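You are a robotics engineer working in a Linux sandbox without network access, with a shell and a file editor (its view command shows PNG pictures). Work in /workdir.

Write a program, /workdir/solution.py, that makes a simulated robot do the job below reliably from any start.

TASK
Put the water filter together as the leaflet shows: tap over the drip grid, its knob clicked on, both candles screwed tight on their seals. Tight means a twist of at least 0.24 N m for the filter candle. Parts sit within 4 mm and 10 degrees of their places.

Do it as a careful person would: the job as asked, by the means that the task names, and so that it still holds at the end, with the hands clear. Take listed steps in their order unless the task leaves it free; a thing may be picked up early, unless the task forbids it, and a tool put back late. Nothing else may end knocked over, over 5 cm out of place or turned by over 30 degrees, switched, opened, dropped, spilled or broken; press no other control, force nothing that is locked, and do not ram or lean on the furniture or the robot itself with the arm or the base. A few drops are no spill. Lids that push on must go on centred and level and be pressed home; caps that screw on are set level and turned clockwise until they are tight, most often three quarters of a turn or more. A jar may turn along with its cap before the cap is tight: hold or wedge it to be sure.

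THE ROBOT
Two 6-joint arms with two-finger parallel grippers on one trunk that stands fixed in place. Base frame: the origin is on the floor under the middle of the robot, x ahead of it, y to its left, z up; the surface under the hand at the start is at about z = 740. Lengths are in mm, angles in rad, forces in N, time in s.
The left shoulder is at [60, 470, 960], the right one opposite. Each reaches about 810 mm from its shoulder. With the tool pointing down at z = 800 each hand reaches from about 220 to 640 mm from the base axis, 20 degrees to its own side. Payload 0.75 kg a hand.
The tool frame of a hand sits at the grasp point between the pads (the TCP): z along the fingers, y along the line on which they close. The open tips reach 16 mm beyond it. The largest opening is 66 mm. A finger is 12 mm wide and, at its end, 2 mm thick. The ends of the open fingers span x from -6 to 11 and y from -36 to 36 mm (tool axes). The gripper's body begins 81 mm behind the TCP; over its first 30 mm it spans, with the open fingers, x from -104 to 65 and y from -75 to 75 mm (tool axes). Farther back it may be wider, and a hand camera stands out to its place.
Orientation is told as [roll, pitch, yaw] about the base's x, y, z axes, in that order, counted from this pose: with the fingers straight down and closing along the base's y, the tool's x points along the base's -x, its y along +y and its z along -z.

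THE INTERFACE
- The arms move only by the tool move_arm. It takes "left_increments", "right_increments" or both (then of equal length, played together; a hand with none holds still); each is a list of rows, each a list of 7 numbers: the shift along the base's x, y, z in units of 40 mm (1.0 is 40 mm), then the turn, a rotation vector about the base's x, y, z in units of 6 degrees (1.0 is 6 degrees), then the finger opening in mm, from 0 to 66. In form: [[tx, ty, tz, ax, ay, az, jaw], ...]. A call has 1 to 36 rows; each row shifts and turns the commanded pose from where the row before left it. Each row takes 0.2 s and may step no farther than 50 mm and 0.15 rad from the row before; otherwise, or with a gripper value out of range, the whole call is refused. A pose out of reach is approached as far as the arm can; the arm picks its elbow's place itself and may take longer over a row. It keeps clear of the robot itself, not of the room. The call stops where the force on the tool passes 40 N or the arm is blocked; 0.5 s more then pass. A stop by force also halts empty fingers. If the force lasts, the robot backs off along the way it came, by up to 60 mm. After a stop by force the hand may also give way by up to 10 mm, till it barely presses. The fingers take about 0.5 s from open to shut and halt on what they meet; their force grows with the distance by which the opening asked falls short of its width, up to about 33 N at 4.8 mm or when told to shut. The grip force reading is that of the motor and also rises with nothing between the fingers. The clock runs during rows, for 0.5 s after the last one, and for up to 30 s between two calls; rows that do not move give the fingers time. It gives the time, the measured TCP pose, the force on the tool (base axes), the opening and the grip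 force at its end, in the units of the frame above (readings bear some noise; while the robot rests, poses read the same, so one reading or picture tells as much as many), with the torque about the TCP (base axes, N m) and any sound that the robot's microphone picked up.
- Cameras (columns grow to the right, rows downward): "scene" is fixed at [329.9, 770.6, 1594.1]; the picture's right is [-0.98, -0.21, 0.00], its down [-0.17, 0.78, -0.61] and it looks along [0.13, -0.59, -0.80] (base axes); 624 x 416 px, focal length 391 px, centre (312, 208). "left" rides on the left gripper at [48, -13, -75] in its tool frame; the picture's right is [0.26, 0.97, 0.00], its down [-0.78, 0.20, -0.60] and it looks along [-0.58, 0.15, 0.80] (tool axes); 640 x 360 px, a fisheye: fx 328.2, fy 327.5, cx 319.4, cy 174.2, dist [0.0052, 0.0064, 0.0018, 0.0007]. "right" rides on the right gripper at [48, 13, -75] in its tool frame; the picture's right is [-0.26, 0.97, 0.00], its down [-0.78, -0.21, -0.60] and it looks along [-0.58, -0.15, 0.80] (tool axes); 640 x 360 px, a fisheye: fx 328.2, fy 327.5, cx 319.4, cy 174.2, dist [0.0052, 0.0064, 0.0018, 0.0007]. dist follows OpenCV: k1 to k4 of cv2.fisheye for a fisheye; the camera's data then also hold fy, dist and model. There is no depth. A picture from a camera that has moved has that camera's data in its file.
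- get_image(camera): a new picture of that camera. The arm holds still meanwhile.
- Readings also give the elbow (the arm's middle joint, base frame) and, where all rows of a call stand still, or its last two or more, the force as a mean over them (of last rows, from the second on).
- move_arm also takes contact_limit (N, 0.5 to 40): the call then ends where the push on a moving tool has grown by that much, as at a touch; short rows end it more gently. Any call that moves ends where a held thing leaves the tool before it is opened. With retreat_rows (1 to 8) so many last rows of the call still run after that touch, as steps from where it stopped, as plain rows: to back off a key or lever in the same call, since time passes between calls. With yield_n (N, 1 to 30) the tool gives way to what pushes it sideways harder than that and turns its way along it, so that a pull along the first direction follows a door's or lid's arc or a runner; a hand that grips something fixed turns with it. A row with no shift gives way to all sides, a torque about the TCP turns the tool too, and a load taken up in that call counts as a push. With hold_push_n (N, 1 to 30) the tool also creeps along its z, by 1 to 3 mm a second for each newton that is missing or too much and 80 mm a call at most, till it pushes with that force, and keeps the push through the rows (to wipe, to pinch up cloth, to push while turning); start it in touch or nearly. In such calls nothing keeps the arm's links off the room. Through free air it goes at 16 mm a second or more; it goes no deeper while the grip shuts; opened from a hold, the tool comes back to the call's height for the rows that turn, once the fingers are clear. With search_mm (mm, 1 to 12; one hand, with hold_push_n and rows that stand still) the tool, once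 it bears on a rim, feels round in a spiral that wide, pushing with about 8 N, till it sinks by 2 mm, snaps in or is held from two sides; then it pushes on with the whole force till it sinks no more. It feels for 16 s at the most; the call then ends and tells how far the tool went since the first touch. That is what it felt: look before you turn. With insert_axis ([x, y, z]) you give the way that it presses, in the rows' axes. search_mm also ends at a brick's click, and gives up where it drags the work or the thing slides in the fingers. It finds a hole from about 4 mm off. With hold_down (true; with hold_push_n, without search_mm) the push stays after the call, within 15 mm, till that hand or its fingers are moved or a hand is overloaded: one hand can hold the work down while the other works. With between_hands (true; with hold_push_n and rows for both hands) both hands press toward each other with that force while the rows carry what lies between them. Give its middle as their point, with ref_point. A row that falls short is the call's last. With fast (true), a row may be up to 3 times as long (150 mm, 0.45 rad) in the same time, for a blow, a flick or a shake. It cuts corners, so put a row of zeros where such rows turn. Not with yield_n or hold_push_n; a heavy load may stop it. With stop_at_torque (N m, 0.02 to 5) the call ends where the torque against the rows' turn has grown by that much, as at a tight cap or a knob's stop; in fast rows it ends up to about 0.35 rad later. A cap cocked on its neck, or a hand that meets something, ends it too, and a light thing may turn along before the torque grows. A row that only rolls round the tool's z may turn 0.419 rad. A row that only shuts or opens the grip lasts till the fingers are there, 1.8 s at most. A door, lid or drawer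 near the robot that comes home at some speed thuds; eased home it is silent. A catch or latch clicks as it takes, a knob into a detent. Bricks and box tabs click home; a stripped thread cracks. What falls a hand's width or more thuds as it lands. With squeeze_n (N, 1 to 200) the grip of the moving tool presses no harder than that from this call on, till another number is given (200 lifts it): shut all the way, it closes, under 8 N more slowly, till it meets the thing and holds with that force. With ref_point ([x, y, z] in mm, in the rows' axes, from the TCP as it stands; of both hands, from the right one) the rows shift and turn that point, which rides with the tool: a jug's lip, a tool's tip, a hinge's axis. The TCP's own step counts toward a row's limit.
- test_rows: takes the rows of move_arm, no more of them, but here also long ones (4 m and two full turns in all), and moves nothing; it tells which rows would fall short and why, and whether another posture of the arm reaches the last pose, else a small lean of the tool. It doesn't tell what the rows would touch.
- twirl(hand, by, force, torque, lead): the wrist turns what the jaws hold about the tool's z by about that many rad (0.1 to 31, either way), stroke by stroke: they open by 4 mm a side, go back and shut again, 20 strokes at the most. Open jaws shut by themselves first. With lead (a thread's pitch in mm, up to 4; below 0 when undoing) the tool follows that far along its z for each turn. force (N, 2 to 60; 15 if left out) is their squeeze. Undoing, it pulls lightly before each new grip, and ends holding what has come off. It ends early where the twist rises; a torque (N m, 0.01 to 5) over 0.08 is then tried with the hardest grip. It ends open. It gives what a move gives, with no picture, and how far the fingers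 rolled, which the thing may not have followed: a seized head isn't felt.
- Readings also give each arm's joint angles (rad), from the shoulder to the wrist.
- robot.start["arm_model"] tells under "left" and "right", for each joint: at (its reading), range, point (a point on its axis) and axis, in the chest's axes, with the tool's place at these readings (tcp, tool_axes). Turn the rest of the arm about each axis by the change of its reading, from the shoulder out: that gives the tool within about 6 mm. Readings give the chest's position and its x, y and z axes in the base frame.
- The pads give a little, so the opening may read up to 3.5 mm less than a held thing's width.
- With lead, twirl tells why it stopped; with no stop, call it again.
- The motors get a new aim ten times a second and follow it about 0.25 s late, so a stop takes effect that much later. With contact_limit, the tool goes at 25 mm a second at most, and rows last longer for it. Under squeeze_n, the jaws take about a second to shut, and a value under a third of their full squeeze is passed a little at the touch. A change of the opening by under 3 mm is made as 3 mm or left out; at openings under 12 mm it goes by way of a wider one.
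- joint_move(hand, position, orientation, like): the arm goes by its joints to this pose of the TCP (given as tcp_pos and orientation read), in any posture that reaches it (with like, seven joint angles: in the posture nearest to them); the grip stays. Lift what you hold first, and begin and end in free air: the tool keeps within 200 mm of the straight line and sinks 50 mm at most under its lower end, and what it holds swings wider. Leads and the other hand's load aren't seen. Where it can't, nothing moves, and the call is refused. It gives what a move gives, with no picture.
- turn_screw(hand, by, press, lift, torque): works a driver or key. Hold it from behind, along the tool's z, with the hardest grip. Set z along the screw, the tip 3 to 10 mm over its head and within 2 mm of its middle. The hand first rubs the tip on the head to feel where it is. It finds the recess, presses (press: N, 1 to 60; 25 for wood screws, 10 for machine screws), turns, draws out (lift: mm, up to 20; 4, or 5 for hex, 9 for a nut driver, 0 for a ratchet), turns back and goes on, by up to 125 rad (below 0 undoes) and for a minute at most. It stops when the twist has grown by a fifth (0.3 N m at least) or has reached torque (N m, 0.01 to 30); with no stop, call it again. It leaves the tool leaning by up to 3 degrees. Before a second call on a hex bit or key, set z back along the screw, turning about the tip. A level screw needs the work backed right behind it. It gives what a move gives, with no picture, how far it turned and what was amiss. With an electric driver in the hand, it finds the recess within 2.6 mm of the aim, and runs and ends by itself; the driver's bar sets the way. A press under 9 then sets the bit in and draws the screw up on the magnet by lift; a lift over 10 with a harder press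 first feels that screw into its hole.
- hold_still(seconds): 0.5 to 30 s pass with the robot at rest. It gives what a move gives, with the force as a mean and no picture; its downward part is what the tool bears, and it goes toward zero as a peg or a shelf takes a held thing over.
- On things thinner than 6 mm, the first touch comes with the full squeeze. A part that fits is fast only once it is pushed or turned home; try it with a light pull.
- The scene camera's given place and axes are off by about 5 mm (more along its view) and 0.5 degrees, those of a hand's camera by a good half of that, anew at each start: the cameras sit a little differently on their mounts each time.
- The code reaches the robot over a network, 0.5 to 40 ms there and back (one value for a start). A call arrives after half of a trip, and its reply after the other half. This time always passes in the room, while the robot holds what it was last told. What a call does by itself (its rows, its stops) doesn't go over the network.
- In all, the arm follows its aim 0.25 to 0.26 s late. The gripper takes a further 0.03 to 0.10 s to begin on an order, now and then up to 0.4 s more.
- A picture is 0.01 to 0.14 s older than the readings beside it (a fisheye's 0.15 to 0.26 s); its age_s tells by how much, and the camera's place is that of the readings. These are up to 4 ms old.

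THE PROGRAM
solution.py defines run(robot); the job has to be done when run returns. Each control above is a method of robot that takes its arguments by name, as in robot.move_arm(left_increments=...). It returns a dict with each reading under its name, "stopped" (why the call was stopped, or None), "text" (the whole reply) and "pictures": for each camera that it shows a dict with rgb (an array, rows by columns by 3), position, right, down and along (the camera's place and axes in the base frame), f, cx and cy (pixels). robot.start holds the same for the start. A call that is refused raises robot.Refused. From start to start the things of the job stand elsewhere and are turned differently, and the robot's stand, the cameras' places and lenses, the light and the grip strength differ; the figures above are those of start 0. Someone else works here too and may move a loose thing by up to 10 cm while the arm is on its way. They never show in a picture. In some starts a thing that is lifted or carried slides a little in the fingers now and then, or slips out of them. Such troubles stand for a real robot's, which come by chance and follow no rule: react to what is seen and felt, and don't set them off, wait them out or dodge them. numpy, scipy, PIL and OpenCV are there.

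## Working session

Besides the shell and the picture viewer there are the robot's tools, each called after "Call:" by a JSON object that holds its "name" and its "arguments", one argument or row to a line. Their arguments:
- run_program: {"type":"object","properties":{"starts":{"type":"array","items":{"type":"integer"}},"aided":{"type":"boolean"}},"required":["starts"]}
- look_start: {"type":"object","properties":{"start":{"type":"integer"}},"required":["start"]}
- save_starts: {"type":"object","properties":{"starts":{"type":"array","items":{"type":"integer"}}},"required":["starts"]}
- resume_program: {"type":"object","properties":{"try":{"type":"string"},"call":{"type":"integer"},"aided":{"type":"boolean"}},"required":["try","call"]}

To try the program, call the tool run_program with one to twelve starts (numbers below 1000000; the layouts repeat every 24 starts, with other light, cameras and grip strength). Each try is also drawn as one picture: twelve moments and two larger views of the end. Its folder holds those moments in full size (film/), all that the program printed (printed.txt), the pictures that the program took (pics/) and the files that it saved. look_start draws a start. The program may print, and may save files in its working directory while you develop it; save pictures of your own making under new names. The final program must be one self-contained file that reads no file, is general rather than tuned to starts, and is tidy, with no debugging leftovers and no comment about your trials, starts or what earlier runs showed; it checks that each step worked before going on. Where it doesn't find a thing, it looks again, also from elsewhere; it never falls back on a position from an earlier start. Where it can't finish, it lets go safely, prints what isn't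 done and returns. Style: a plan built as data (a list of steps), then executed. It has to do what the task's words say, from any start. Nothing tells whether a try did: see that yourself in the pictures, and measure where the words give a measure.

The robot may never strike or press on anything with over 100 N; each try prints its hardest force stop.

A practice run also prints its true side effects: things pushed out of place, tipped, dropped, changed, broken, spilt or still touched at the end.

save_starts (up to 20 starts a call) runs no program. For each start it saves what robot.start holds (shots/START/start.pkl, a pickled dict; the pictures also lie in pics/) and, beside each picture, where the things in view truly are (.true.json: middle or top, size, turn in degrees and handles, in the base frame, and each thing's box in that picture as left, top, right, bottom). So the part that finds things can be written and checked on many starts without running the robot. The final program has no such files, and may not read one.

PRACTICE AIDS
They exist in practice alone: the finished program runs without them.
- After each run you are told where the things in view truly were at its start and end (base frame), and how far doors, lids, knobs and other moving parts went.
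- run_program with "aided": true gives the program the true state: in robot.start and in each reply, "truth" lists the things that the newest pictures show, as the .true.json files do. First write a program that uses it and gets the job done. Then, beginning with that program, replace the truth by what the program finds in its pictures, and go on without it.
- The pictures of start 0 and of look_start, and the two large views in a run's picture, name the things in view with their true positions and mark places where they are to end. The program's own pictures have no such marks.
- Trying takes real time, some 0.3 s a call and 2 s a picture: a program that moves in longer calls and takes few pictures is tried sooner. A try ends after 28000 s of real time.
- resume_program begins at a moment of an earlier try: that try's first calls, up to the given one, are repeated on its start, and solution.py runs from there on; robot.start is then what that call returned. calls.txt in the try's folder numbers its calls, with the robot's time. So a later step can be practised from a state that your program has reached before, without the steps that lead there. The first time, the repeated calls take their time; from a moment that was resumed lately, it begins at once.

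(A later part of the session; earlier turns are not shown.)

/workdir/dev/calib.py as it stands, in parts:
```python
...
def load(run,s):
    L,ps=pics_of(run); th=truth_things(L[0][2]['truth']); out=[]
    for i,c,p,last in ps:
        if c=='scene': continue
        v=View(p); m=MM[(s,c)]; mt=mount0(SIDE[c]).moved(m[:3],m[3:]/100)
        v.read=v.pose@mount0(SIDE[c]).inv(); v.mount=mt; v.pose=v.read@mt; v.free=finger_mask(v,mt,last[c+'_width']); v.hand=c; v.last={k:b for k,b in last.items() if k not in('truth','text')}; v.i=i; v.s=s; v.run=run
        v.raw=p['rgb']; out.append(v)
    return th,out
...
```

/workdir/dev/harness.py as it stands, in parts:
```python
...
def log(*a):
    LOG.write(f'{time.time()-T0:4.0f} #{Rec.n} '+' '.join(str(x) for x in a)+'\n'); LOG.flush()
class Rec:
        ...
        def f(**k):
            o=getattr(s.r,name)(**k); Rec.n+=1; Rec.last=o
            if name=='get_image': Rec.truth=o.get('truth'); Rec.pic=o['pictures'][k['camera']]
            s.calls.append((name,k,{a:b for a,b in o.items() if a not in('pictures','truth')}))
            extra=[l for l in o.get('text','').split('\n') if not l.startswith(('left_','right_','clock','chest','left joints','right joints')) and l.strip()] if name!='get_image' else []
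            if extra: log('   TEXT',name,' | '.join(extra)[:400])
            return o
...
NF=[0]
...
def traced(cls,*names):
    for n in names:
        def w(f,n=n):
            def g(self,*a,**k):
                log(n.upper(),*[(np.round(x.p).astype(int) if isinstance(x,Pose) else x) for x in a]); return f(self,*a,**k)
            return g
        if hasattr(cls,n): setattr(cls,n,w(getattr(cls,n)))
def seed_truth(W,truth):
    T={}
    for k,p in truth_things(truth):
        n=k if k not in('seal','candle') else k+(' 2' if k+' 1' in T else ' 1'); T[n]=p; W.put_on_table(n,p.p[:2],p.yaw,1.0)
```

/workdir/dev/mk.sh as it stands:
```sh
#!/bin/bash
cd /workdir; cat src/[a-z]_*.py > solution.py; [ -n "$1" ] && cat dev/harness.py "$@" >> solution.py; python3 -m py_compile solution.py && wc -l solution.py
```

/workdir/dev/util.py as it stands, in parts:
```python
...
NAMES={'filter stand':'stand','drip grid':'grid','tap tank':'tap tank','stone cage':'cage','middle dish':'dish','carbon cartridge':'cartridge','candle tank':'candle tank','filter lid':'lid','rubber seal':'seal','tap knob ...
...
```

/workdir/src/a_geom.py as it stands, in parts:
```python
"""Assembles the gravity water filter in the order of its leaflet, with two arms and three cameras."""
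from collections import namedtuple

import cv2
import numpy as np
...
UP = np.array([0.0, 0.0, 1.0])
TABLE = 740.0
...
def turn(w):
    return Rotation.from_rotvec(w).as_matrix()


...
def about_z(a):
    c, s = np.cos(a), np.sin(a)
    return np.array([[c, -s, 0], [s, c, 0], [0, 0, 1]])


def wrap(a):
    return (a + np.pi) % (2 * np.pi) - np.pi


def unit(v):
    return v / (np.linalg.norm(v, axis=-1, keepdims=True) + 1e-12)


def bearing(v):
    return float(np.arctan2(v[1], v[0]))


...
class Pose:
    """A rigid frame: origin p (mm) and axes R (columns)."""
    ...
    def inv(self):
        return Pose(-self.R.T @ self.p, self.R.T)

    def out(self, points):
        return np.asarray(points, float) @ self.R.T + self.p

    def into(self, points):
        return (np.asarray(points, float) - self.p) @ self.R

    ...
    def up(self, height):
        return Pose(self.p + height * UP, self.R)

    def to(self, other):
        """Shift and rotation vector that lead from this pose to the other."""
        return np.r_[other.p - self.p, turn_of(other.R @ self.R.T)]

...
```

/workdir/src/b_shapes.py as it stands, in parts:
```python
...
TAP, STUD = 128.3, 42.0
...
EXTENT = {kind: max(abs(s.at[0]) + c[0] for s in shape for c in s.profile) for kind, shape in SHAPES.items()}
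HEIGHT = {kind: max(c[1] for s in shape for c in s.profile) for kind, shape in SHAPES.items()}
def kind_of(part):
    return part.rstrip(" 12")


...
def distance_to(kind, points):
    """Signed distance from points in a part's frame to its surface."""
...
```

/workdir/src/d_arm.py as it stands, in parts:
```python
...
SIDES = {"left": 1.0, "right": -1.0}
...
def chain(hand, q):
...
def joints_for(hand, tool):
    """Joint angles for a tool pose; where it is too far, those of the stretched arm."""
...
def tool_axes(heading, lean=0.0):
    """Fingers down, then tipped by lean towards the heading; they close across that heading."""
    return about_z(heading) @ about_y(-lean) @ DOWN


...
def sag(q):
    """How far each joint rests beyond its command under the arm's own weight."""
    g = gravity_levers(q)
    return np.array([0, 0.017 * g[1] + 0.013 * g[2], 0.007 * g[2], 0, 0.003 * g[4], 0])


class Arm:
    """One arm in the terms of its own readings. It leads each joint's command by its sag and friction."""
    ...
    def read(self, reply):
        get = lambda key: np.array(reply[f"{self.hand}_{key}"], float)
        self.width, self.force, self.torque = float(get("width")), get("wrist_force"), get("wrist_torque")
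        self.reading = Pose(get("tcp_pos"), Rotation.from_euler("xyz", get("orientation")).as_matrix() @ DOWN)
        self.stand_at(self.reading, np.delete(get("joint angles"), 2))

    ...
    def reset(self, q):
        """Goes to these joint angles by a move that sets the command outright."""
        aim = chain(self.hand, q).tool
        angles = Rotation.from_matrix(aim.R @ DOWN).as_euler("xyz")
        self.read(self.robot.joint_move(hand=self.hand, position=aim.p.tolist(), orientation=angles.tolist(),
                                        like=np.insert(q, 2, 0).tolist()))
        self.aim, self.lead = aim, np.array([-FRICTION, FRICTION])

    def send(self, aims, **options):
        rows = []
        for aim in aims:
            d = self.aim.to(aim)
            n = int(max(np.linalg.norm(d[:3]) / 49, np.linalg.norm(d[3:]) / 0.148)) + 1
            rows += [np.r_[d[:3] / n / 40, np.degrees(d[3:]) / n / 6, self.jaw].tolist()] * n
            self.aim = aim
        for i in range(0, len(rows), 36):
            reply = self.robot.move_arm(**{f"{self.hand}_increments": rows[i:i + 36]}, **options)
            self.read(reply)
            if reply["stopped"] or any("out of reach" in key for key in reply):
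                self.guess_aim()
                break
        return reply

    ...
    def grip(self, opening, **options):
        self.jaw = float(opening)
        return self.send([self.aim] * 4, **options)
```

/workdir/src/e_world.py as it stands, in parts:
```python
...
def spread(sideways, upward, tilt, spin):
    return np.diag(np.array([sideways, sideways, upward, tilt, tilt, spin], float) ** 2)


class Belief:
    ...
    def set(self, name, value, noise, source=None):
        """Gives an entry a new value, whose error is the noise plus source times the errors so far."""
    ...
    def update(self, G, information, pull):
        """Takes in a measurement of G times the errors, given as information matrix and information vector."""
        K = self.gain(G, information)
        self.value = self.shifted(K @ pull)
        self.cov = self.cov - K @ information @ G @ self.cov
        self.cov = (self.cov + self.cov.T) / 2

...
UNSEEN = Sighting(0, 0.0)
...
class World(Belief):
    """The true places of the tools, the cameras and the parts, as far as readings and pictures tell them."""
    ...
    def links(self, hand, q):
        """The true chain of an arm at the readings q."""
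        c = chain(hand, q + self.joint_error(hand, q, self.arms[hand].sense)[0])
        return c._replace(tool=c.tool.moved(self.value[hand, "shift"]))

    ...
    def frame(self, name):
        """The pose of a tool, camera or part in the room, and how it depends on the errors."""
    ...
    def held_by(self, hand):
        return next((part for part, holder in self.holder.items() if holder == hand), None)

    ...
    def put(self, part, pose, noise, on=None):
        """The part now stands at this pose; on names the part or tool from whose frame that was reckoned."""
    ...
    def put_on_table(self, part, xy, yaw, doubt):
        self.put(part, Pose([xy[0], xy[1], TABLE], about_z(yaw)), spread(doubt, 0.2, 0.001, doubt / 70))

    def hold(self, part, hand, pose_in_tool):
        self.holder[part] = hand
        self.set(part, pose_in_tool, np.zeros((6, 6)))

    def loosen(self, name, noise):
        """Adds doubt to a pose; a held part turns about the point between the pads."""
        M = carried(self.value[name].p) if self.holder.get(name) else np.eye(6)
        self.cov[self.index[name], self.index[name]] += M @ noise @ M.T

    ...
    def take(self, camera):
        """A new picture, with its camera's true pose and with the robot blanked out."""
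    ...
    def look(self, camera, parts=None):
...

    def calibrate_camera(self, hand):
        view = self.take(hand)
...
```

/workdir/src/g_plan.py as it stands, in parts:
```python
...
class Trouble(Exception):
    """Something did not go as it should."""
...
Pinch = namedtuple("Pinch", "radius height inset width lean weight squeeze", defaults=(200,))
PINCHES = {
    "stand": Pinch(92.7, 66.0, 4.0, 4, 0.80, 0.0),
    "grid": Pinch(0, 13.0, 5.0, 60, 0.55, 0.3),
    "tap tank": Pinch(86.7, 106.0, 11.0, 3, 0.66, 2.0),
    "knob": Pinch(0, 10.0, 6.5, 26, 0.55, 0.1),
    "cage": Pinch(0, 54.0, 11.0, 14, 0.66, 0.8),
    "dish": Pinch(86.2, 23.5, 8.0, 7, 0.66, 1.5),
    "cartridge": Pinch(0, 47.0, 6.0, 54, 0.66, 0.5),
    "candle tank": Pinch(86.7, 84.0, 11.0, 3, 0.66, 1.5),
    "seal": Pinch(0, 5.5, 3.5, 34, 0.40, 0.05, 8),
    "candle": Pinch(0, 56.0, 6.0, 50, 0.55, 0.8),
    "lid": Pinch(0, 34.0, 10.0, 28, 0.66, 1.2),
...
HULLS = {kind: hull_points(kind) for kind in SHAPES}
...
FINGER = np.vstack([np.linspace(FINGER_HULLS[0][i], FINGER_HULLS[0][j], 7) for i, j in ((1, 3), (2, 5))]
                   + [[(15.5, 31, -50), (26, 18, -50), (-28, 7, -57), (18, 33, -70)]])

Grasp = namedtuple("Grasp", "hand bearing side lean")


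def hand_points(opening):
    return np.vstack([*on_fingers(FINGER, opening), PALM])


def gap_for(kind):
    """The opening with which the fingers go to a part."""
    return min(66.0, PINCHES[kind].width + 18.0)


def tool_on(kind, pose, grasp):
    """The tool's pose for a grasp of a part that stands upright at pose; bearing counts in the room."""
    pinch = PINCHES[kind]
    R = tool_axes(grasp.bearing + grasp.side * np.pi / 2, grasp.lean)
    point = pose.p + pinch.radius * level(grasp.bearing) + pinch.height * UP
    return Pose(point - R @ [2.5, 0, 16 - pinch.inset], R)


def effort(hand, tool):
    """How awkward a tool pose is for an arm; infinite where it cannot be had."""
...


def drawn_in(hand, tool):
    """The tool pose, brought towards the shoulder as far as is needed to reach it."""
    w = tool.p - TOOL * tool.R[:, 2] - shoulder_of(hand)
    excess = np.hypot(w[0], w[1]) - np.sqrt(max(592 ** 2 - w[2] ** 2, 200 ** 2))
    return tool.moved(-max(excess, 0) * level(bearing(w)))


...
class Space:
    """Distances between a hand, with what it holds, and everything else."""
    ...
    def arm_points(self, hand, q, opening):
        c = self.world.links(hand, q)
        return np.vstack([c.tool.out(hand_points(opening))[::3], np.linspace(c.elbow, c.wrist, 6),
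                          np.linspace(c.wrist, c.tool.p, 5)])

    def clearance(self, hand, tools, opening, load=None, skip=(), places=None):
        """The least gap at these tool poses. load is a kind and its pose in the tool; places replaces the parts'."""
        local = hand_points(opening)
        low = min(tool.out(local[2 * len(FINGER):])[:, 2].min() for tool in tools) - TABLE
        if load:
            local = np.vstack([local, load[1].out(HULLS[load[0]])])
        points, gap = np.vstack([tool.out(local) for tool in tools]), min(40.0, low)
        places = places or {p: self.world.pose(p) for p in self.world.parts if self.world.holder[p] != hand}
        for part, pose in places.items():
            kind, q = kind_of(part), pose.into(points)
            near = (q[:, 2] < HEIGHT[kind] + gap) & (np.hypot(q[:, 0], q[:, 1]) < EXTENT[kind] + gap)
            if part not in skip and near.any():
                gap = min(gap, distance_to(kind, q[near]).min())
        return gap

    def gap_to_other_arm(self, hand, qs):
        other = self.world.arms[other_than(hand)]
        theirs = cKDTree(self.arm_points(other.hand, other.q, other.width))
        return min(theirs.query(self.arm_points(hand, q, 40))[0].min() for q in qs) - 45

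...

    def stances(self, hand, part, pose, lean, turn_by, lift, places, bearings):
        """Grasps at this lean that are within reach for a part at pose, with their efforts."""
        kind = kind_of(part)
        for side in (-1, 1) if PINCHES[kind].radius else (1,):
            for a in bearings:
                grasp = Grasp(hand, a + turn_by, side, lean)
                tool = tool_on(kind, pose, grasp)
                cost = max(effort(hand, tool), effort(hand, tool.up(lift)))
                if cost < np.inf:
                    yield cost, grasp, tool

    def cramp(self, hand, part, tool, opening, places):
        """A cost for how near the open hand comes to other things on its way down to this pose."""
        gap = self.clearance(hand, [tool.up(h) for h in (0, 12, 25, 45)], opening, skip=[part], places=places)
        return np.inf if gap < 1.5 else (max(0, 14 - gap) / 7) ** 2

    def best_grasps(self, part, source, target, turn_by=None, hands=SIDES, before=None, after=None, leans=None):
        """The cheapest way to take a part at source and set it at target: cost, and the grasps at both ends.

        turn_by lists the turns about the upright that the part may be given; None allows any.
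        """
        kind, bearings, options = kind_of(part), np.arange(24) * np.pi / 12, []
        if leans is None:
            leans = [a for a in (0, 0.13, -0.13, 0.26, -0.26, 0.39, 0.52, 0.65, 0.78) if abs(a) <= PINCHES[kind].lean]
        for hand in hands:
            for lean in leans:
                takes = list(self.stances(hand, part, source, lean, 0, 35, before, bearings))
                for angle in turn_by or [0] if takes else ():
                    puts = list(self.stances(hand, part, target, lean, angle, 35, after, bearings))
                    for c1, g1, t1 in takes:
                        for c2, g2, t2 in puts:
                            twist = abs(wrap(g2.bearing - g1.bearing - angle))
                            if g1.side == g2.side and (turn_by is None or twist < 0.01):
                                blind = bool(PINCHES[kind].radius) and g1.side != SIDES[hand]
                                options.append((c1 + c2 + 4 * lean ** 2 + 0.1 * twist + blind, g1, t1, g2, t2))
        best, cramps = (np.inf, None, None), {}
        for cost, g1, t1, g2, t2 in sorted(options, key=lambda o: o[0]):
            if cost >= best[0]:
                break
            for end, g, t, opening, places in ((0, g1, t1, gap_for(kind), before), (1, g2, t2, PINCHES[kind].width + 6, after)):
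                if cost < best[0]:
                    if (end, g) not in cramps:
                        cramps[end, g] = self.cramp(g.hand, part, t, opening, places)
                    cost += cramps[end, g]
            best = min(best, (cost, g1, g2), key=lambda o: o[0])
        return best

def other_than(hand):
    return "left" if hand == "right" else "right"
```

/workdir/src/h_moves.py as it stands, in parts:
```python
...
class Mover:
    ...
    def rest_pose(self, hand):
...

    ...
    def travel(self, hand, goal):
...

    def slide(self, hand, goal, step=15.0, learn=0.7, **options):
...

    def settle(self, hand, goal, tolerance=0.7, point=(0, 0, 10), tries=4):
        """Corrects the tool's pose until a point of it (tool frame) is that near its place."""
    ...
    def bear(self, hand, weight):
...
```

View /workdir/dev/m.png

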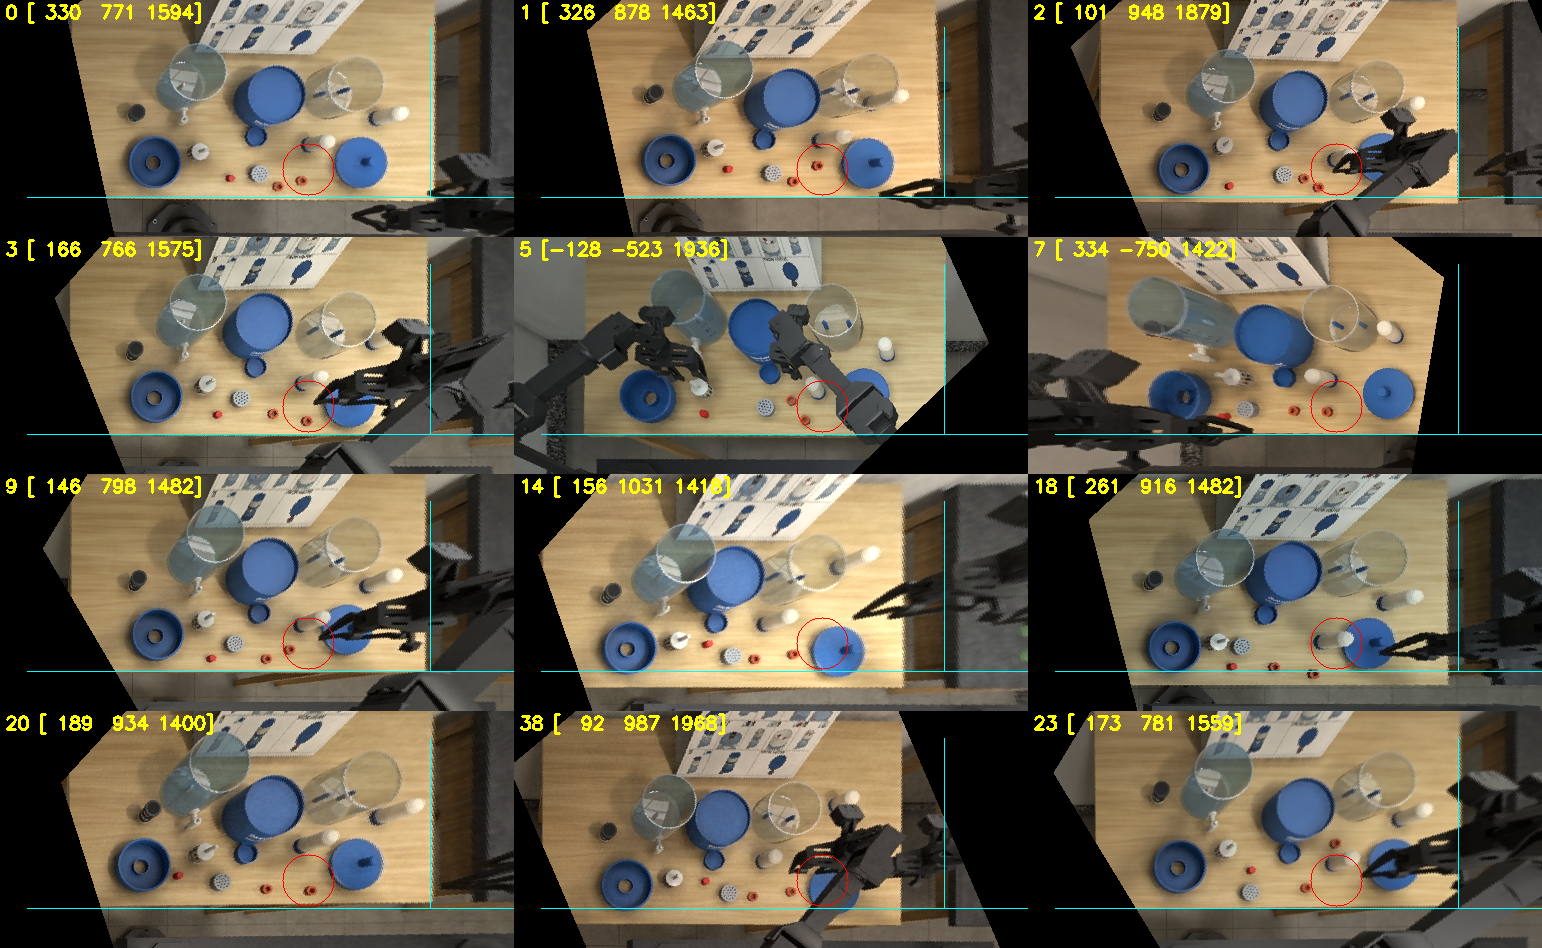

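```bash
cd /workdir && python3 - <<'E'
import pickle
c=pickle.load(open('runs/009_start0/calls.pkl','rb'))
ks=set()
for n,k,o in c: ks|=set(o)
print(ks); print(c[27][2]['text'])
E
python3 - <<'E'
import re
p='/workdir/src/g_plan.py'; s=open(p).read()
a=s.index('    def clearance(self'); b=s.index('    def gap_to_other_arm')
s=s[:a]+'''    def clearance(self, hand, tools, opening, load=None, skip=(), places=None):
        """The least gap at these tool poses. load is a kind and its pose in the tool; places replaces the parts'."""
        local = hand_points(opening)
        gap = min(40.0, min(tool.out(local[2 * len(FINGER):])[:, 2].min() for tool in tools) - TABLE)
        if load:
            local = np.vstack([local, load[1].out(HULLS[load[0]])])
        bodies = [(np.vstack([tool.out(local) for tool in tools]), 0),
                  (np.vstack([forearm_points(chain(hand, joints_for(hand, tool))) for tool in tools]), FOREARM)]
        if places is None:
            places = {p: self.world.pose(p) for p in self.world.parts if self.world.holder[p] != hand}
        for part, pose in places.items():
            for points, girth in bodies if part not in skip else ():
                kind, q, within = kind_of(part), pose.into(points), gap + girth
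                near = (q[:, 2] < HEIGHT[kind] + within) & (np.hypot(q[:, 0], q[:, 1]) < EXTENT[kind] + within)
                if near.any():
                    gap = min(gap, distance_to(kind, q[near]).min() - girth)
        return gap

'''+s[b:]
s=s.replace('''def gap_for(kind):''','''def forearm_points(links):
    return np.vstack([np.linspace(links.elbow, links.wrist, 9), links.tool.out([0, 0, -160])])


def gap_for(kind):''')
s=s.replace('''Grasp = namedtuple("Grasp"''','''FOREARM = 42.0

Grasp = namedtuple("Grasp"''').replace("(18, 33, -70)]])\n\nFOREARM","(18, 33, -70)]])\nFOREARM")
s=s.replace('''        return np.vstack([c.tool.out(hand_points(opening))[::3], np.linspace(c.elbow, c.wrist, 6),
                          np.linspace(c.wrist, c.tool.p, 5)])''','''        return np.vstack([c.tool.out(hand_points(opening))[::3], forearm_points(c)])''')
a=s.index('    def stances(self'); b=s.index('def other_than')
s=s[:a]+'''    def cramp(self, hand, part, tool, opening, places):
        """A cost for how near the open hand comes to other things on its way down to this pose."""
        gap = self.clearance(hand, [tool.up(h) for h in (0, 12, 25, 45)], opening, skip=[part], places=places)
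        return np.inf if gap < 1.5 else (max(0, 14 - gap) / 7) ** 2

    def best_move(self, part, source, target, turns=None, hands=SIDES, places=None, lift=35):
        """The cheapest way to take a part at source and set it at target.

        turns lists the turns about the upright that the part may be given; None allows any.
        """
        kind, options = kind_of(part), []
        for hand, lean in product(hands, [a for a in LEANS if abs(a) <= PINCHES[kind].lean]):
            takes = stances(hand, kind, source, lean, 0, 35)
            for angle in turns or [0] if takes else ():
                for (c1, g1, t1), (c2, g2, t2) in product(takes, stances(hand, kind, target, lean, angle, lift)):
                    twist = abs(wrap(g2.bearing - g1.bearing - angle))
                    if g1.side == g2.side and (turns is None or twist < 0.01):
                        blind = bool(PINCHES[kind].radius) and g1.side != SIDES[hand]
                        options.append((c1 + c2 + 4 * lean ** 2 + 0.1 * twist + blind, g1, t1, g2, t2))
        best, cramps = NO_MOVE, {}
        for cost, g1, t1, g2, t2 in sorted(options, key=lambda o: o[0]):
            if cost >= best.cost:
                break
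            for end, g, t, opening in ((0, g1, t1, gap_for(kind)), (1, g2, t2, loose_for(kind))):
                if cost < best.cost:
                    if (end, g) not in cramps:
                        cramps[end, g] = self.cramp(g.hand, part, t, opening, places)
                    cost += cramps[end, g]
            if cost < best.cost:
                best = Move(cost, g1, Pose(target.p, about_z(source.yaw + g2.bearing - g1.bearing)))
        return best


'''+s[b:]
s=s.replace('''def drawn_in(hand, tool):''','''def stances(hand, kind, pose, lean, offset, lift):
    """Effort, grasp and tool pose for each way to hold a part at this pose, and so much higher, with this lean."""
    found = []
    for side, k in product((-1, 1) if PINCHES[kind].radius else (1,), range(24)):
        grasp = Grasp(hand, k * np.pi / 12 + offset, side, lean)
        tool = tool_on(kind, pose, grasp)
        cost = effort(hand, tool.up(lift))
        if cost < np.inf and (cost := max(cost, effort(hand, tool))) < np.inf:
            found.append((cost, grasp, tool))
    return found


def drawn_in(hand, tool):''')
s=s.replace('''def tool_on(kind''','''def loose_for(kind):
    """The opening with which they let it go."""
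    return min(66.0, PINCHES[kind].width + 8.0)


def tool_on(kind''')
s=s.replace('''"hand bearing side lean")
''','''"hand bearing side lean")
Move = namedtuple("Move", "cost grasp target")
NO_MOVE = Move(np.inf, None, None)
LEANS = (0, 0.13, -0.13, 0.26, -0.26, 0.39, 0.52, 0.65, 0.78)
''')
s=s.replace('"tap tank": Pinch(86.7, 106.0, 11.0, 3, 0.66, 2.0)','"tap tank": Pinch(86.7, 106.0, 11.0, 3, 0.66, 3.0)').replace('"candle tank": Pinch(86.7, 84.0, 11.0, 3, 0.66, 1.5)','"candle tank": Pinch(86.7, 84.0, 11.0, 3, 0.66, 2.8)').replace('"candle": Pinch(0, 56.0, 6.0, 50, 0.55, 0.8)','"candle": Pinch(0, 56.0, 6.0, 50, 0.55, 1.6)').replace('"dish": Pinch(86.2, 23.5, 8.0, 7, 0.66, 1.5)','"dish": Pinch(86.2, 23.5, 8.0, 7, 0.66, 1.2)')
open(p,'w').write(s)
p='/workdir/src/a_geom.py'; s=open(p).read()
s=s.replace("from collections import namedtuple\n","from collections import namedtuple\nfrom itertools import product\n"); open(p,'w').write(s)
E
cat > src/i_skills.py <<'E'


# ---------------------------------------------------------------- handling the parts

# on: the part that takes it. at: its foot in that part's frame. entry: how far above its seat the two first meet.
# yaws: the ways it may face, counted from the tray (None: any). push: with which it is seated (N).
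Seat = namedtuple("Seat", "on at entry yaws push", defaults=(None, 3.0))
SEATS = {
    "grid": Seat("stand", (TAP, 0, 4.0), 10),
    "tap tank": Seat("stand", (0, 0, 59.0), 11, (0,)),
    "knob": Seat("tap tank", (TAP, 0, 47.2), 11),
    "cage": Seat("tap tank", (0, 0, 4.0), 29),
    "dish": Seat("tap tank", (0, 0, 109.4), 8),
    "cartridge": Seat("dish", (0, 0, -28.0), 44),
    "candle tank": Seat("dish", (0, 0, 24.0), 8, (np.pi / 2, -np.pi / 2)),
    "seal 1": Seat("candle tank", (STUD, 0, 11.0), 31),
    "seal 2": Seat("candle tank", (-STUD, 0, 11.0), 31),
    "candle 1": Seat("candle tank", (STUD, 0, 19.0), 23),
    "candle 2": Seat("candle tank", (-STUD, 0, 19.0), 23),
    "lid": Seat("candle tank", (0, 0, 85.2), 10),
}


def pinched(kind, in_tool):
    """A part's pose in the tool once the pads have centred and squared it."""
    pinch = PINCHES[kind]
    point = in_tool.out([0, 0, pinch.height])
    point[1] -= np.sign(point[1]) * pinch.radius
    axis = in_tool.R[:, 2]
    square = turn(np.cross(axis, unit(axis * [1, 0, 1])))
    return Pose(square @ (in_tool.p - point) + point * [1, 0, 1], square @ in_tool.R)


class Handler(Mover):
    """Takes parts up and sets them down."""

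    def confirm(self, hand, part):
        """Looks whether a loose part is still where it was."""
        self.world.loosen(part, spread(3, 0, 0, 0.03))
        seen = self.world.look(hand).get(part, UNSEEN)
        if seen.samples > 10 and seen.match < 0.35:
            raise Trouble(f"the {part} is not where it was")

    def take_hold(self, part, grasp):
        world, hand, kind = self.world, grasp.hand, kind_of(part)
        arm, pinch = self.arms[hand], PINCHES[kind]
        over = HEIGHT[kind] - pinch.height + pinch.inset
        tool = lambda height: tool_on(kind, world.pose(part), grasp).up(height)
        arm.jaw = gap_for(kind)
        self.travel(hand, drawn_in(hand, tool(over + 25)))
        self.confirm(hand, part)
        self.slide(hand, tool(over + 5))
        self.settle(hand, tool(over + 5), 1.5, tries=2)
        self.slide(hand, tool(0), step=7)
        self.settle(hand, tool(0), 1.3, tries=3)
        arm.grip(0, squeeze_n=pinch.squeeze)
        if not pinch.width - 4.5 < arm.width < pinch.width + 4.5 or arm.width < 1.2:
            raise Trouble(f"the {hand} hand has missed the {part}")

    def pick(self, part, grasp):
        world, hand, kind = self.world, grasp.hand, kind_of(part)
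        self.take_hold(part, grasp)
        world.hold(part, hand, pinched(kind, world.pose(hand).inv() @ world.pose(part)))
        self.bear(hand, PINCHES[kind].weight)
        self.slide(hand, drawn_in(hand, world.pose(hand).up(22)), step=8, learn=0.3)
        self.see_held(hand, 1.0)

    def see_held(self, hand, doubt):
        """Measures how a part lies in the fingers."""
        part = self.world.held_by(hand)
        swing = doubt * (0.04 if PINCHES[kind_of(part)].radius else 0.012)
        self.world.loosen(part, np.diag(np.square([1.5 * doubt, 0.3 * doubt, 1.5 * doubt, swing / 2, swing, swing])))
        return self.world.look(hand)

    def tool_for(self, part, pose):
        return pose @ self.world.value[part].inv()

    def let_go(self, hand):
        world, arm, part = self.world, self.arms[hand], self.world.held_by(hand)
        arm.load = np.zeros(6)
        arm.relax(loose_for(kind_of(part)) if part else min(66.0, arm.width + 10))
        if part:
            world.put(part, world.pose(part), spread(1.5, 2.5, 0.02, 0.02), on=hand)

    def back_off(self, hand, height=45.0):
        self.slide(hand, drawn_in(hand, self.world.pose(hand).up(height)), step=10, learn=0.3)

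    def set_down(self, part, target):
        world, hand = self.world, self.world.holder[part]
        self.travel(hand, drawn_in(hand, self.tool_for(part, target).up(18)))
        self.slide(hand, self.tool_for(part, target), step=5, learn=0, wrench=press(1.5))
        standing = world.pose(part)
        self.let_go(hand)
        world.put_on_table(part, standing.p, standing.yaw, 3)
        self.back_off(hand)
        self.confirm(hand, part)

    def carry(self, part, move):
        self.pick(part, move.grasp)
        self.set_down(part, move.target)

    def seat_of(self, part):
        return self.world.pose(SEATS[part].on).out(SEATS[part].at)

    def offer(self, part, facing):
        """Brings a held part to just above its seat."""
        world, hand, entry = self.world, self.world.holder[part], SEATS[part].entry
        above = lambda height: self.tool_for(part, Pose(self.seat_of(part), facing).up(entry + height))
        self.travel(hand, drawn_in(hand, above(20)))
        self.see_held(hand, 0.5)
        self.slide(hand, above(6), step=7)
        self.see_held(hand, 0.1)
        self.settle(hand, above(4), 0.7, world.value[part].p)

    def lower(self, part, facing, push):
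        hand = self.world.holder[part]
        return self.slide(hand, self.tool_for(part, Pose(self.seat_of(part), facing)), step=4, learn=0, wrench=press(push))

    def misfit(self, part):
        """How far a part is beside and above its seat."""
        d = self.world.pose(part).p - self.seat_of(part)
        return np.hypot(d[0], d[1]), d[2]

    def drag(self, grasp, spot):
        """Pulls the stand over the table by its lip."""
        world, hand = self.world, grasp.hand
        self.take_hold("stand", grasp)
        start, stand = world.pose(hand), world.pose("stand")
        way = np.r_[spot[:2] - stand.p[:2], 0]
        self.arms[hand].load = np.r_[STAND_DRAG * unit(way), 0, 0, 0]
        self.slide(hand, start.moved(way), step=14, learn=0)
        self.let_go(hand)
        moved = world.pose(hand) @ start.inv() @ stand
        world.put_on_table("stand", moved.p, moved.yaw, 6)
        self.back_off(hand)
        world.look(hand, ["stand"])


STAND_DRAG = 8.0


def press(force):
    return np.r_[-force * UP, 0, 0, 0]
E
python3 - <<'E'
p='/workdir/src/d_arm.py'; s=open(p).read()
s+='''
    def relax(self, opening):
        """Takes the strain off the joints, then opens the fingers."""
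        rest = chain(self.hand, self.q - sag(self.q) + self.lead.mean(0)).tool
        return self.send([rest] * 6, jaws=[self.jaw] * 2 + [opening] * 4)
'''
s=s.replace('''    def send(self, aims, **options):
        rows = []
        for aim in aims:
            d = self.aim.to(aim)
''','''    def send(self, aims, jaws=None, **options):
        rows = []
        for aim, self.jaw in zip(aims, jaws or [self.jaw] * len(aims)):
            d = self.aim.to(aim)
''')
open(p,'w').write(s)
E
cat >> dev/harness.py <<'E'
def enc(v):
    if isinstance(v,Pose): return {'__P':(v.p,v.R)}
    if isinstance(v,dict): return {k:enc(x) for k,x in v.items()}
    if isinstance(v,list): return [enc(x) for x in v]
    return v
def dec(v):
    if isinstance(v,dict): return Pose(*v['__P']) if '__P' in v else {k:dec(x) for k,x in v.items()}
    if isinstance(v,list): return [dec(x) for x in v]
    return v
SKIP=('robot','arms','world','space')
def save_state(s,tag=''):
    os.makedirs('state',exist_ok=True); f=lambda o:enc({k:v for k,v in o.__dict__.items() if k not in SKIP})
    pickle.dump(dict(job=f(s),world=f(s.world),arms={h:f(a) for h,a in s.arms.items()},nf=NF[0]),open(f'state/{Rec.n}.pkl','wb')); log('=== STATE',Rec.n,tag)
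def load_state(cls,r,run,call):
    d=pickle.load(open(f'/workdir/runs/{run}/state/{call}.pkl','rb')); s=cls.__new__(cls); s.__dict__.update(dec(d['job'])); s.robot=r; s.arms={}
    for h,a in d['arms'].items(): A=Arm.__new__(Arm); A.__dict__.update(dec(a)); A.robot=r; s.arms[h]=A
    W=World.__new__(World); W.__dict__.update(dec(d['world'])); W.robot=r; W.arms=s.arms; s.world=W; s.space=Space(W); Rec.n=call; NF[0]=d['nf']
    return s
def tr_dump(*kinds):
    for t in Rec.truth or []:
        if NAMES.get(t['name']) in kinds: log('   TRUE',t['name'],t['centre'],t['yaw'],t['tilt'],t['foot_top_z'])
E
cat > dev/x2.py <<'E'
class X(Handler):
    def begin(s):
        for h in ('right','left'): s.arms[h].reset(joints_for(h,s.rest_pose(h)))
        v=s.world.take('scene'); seed_truth(s.world,Rec.truth); s.world.fit(v)
        for h in SIDES:
            s.travel(h,Pose([400,300*SIDES[h],1000],tool_axes(-0.5*SIDES[h])))
            v,ok=s.world.calibrate_camera(h); log('mount',ok); s.world.fit(v)
            s.travel(h,Pose([420,200*SIDES[h],960],tool_axes(-0.5*SIDES[h]+1.0,0.2))); s.world.look(h); s.rest(h)
    def park(s,part,xy,hands=SIDES):
        m=s.space.best_move(part,s.world.pose(part),Pose([*xy,TABLE]),hands=hands); log('move',m.cost,m.grasp); s.carry(part,m); save_state(s,part)
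    def fit(s,part,hands=SIDES,release=True):
        W=s.world; S=SEATS[part]; P=W.pose(part)
        turns=S.yaws and [W.pose('stand').yaw+y-P.yaw for y in S.yaws]
        m=s.space.best_move(part,P,Pose(s.seat_of(part)),turns,hands,lift=S.entry+10); log('move',m.cost,m.grasp); h=m.grasp.hand
        s.pick(part,m.grasp); s.offer(part,m.target.R); s.facing=m.target.R; log('misfit',s.misfit(part)); save_state(s,'offered '+part)
        s.lower(part,m.target.R,S.push); log('misfit',s.misfit(part)); W.look(h); tr_dump(kind_of(part),kind_of(S.on)); log('misfit',s.misfit(part))
        if release: s.finish(part)
    def finish(s,part):
        W=s.world; h=W.holder[part]
        s.let_go(h); s.back_off(h); W.look(h); tr_dump(kind_of(part),kind_of(SEATS[part].on)); log('misfit',s.misfit(part)); save_state(s,'fitted '+part)
    def pull(s,spot):
        W=s.world; P=W.pose('stand'); spot=np.array([*spot,TABLE]); b=bearing(spot-P.p); best=[]
        for side,lean in product((-1,1),LEANS):
            g=Grasp('left',b,side,lean); best.append((sum(effort('left',tool_on('stand',q,g).up(z)) for q in (P,Pose(spot)) for z in (0,30))+4*lean**2,g))
        c,g=min(best); log('drag',c,g); W.holder.pop('grid'); s.drag(g,spot); W.put('grid',W.pose('stand')@Pose(SEATS['grid'].at),spread(1,.5,.003,.01),on='stand'); tr_dump('stand','grid'); log(W.pose('stand').p,W.pose('stand').yaw); save_state(s,'dragged')
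traced(X,'pick','park','fit','offer','lower','let_go','drag')
E
cat > dev/r.py <<'E'
def run(robot):
    r=Rec(robot); s=X(r); W=s.world
    try:
        s.begin(); save_state(s,'begun')
        s.fit('grid',['left']); s.rest('left')
        s.park('lid',(450,-455)); s.park('candle 1',(585,-440)); s.park('seal 1',(460,-310)); s.park('seal 2',(380,-320)); s.rest('right')
        s.pull((390,-112)); s.fit('tap tank',['left'])
    except Exception: log(traceback.format_exc())
E
dev/mk.sh dev/x2.py dev/r.py
```

```text
{'left_wrist_force', 'left_width', 'right_tcp_pos', 'right_elbow', "right joints allow a turn about the tool's z of", 'right_joint angles', 'chest axes', "left joints allow a turn about the tool's z of", 'right_wrist_torque', 'right_width', 'left_tcp_pos', 'left_elbow', 'stopped', 'right_mean force', 'clock', 'text', 'right_finger_force', 'taken', 'left_wrist_torque', 'left_finger_force', 'left_orientation', 'right_wrist_force', 'left_mean force', 'chest position', 'right_orientation', 'left_joint angles'}
clock: 53.3
left_tcp_pos: [327.9, 469.1, 1007.2]
left_orientation: [-0.002, -0.014, -0.014]
left_wrist_force: [-0.8, -0.9, -0.1]
left_mean force: [-1.52, -0.2, 0.43]
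left_wrist_torque: [0.0, -0.02, 0.01]
left_width: 65.9
left_finger_force: 0.1
left_joint angles: [0.002, -0.291, 0.0, 2.056, 0.003, 1.365, -0.014]
left_elbow: [31.0, 469.9, 1264.0]
right_tcp_pos: [427.5, -272.0, 780.3]
right_orientation: [0.009, -0.024, 0.286]
right_wrist_force: [1.6, 0.7, -0.5]
right_mean force: [1.36, 0.97, 0.01]
right_wrist_torque: [-0.07, 0.05, 0.03]
right_width: 30.0
right_finger_force: 33.0
right_joint angles: [0.492, 0.515, 0.0, 1.838, 0.005, 0.763, 0.202]
right_elbow: [236.2, -376.0, 1191.9]
right joints allow a turn about the tool's z of: [2.793, -3.142]
chest position: [-0.1, -0.1, 960.1]
chest axes: [[1.0, 0.0, 0.0], [0.0, 1.0, 0.0], [0.0, 0.0, 1.0]]
1367 solution.py
```

Call:
{"name": "run_program", "arguments": {
  "starts": [0],
  "aided": true
}}

```text
start 0: the program ran to its end; ended at 33 s after 15 calls; force stops 0; side effects: none; picture: runs/010_start0/film.png
truly, at the start (base frame, mm): filter stand middle [607.0, 81.0, 776.0], turned -98.0 degrees; drip grid middle [382.0, 85.0, 749.0], turned 97.0 degrees; tap tank middle [663.0, 362.0, 799.0], turned -92.0 degrees; stone cage middle [456.0, 304.0, 774.0], turned 100.0 degrees; middle dish middle [418.0, 458.0, 756.0], turned 85.0 degrees; carbon cartridge middle [586.0, 526.0, 765.0], turned 101.0 degrees; candle tank middle [664.0, -152.0, 788.0], turned -81.0 degrees; filter lid middle [425.0, -275.0, 762.0], turned 86.0 degrees; rubber seal middle [338.0, 12.0, 744.0], turned 75.0 degrees; rubber seal middle [358.0, -71.0, 744.0], turned 77.0 degrees; tap knob middle [365.0, 183.0, 749.0], turned 120.0 degrees; filter candle middle [487.0, -99.0, 776.0], turned 85.0 degrees; filter candle middle [583.0, -338.0, 776.0], turned 81.0 degrees
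truly, at the end (base frame, mm): filter stand middle [607.0, 81.0, 776.0], turned -98.0 degrees; drip grid middle [382.0, 85.0, 749.0], turned 97.0 degrees; tap tank middle [663.0, 362.0, 799.0], turned -92.0 degrees; stone cage middle [456.0, 304.0, 774.0], turned 100.0 degrees; middle dish middle [418.0, 458.0, 756.0], turned 85.0 degrees; carbon cartridge middle [586.0, 526.0, 765.0], turned 101.0 degrees; candle tank middle [664.0, -152.0, 788.0], turned -81.0 degrees; filter lid middle [425.0, -275.0, 762.0], turned 86.0 degrees; rubber seal middle [338.0, 12.0, 744.0], turned 75.0 degrees; rubber seal middle [358.0, -71.0, 744.0], turned 77.0 degrees; tap knob middle [365.0, 183.0, 749.0], turned 120.0 degrees; filter candle middle [487.0, -99.0, 776.0], turned 85.0 degrees; filter candle middle [583.0, -338.0, 776.0], turned 81.0 degrees
```

```bash
cd /workdir && tail -n 14 runs/010_start0/dev.txt
```

```text
  54 #15 FIT grid ['left']
  55 #15 move inf None
  55 #15 Traceback (most recent call last):
  File "solution.py", line 1364, in run
    s.fit('grid',['left']); s.rest('left')
    ~~~~~^^^^^^^^^^^^^^^^^
  File "solution.py", line 1306, in g
    log(n.upper(),*[(np.round(x.p).astype(int) if isinstance(x,Pose) else x) for x in a]); return f(self,*a,**k)
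                                                                                                  ~^^^^^^^^^^^^^
  File "solution.py", line 1347, in fit
    m=s.space.best_move(part,P,Pose(s.seat_of(part)),turns,hands,lift=S.entry+10); log('move',m.cost,m.grasp); h=m.grasp.hand
                                                                                                                 ^^^^^^^^^^^^
AttributeError: 'NoneType' object has no attribute 'hand'
```

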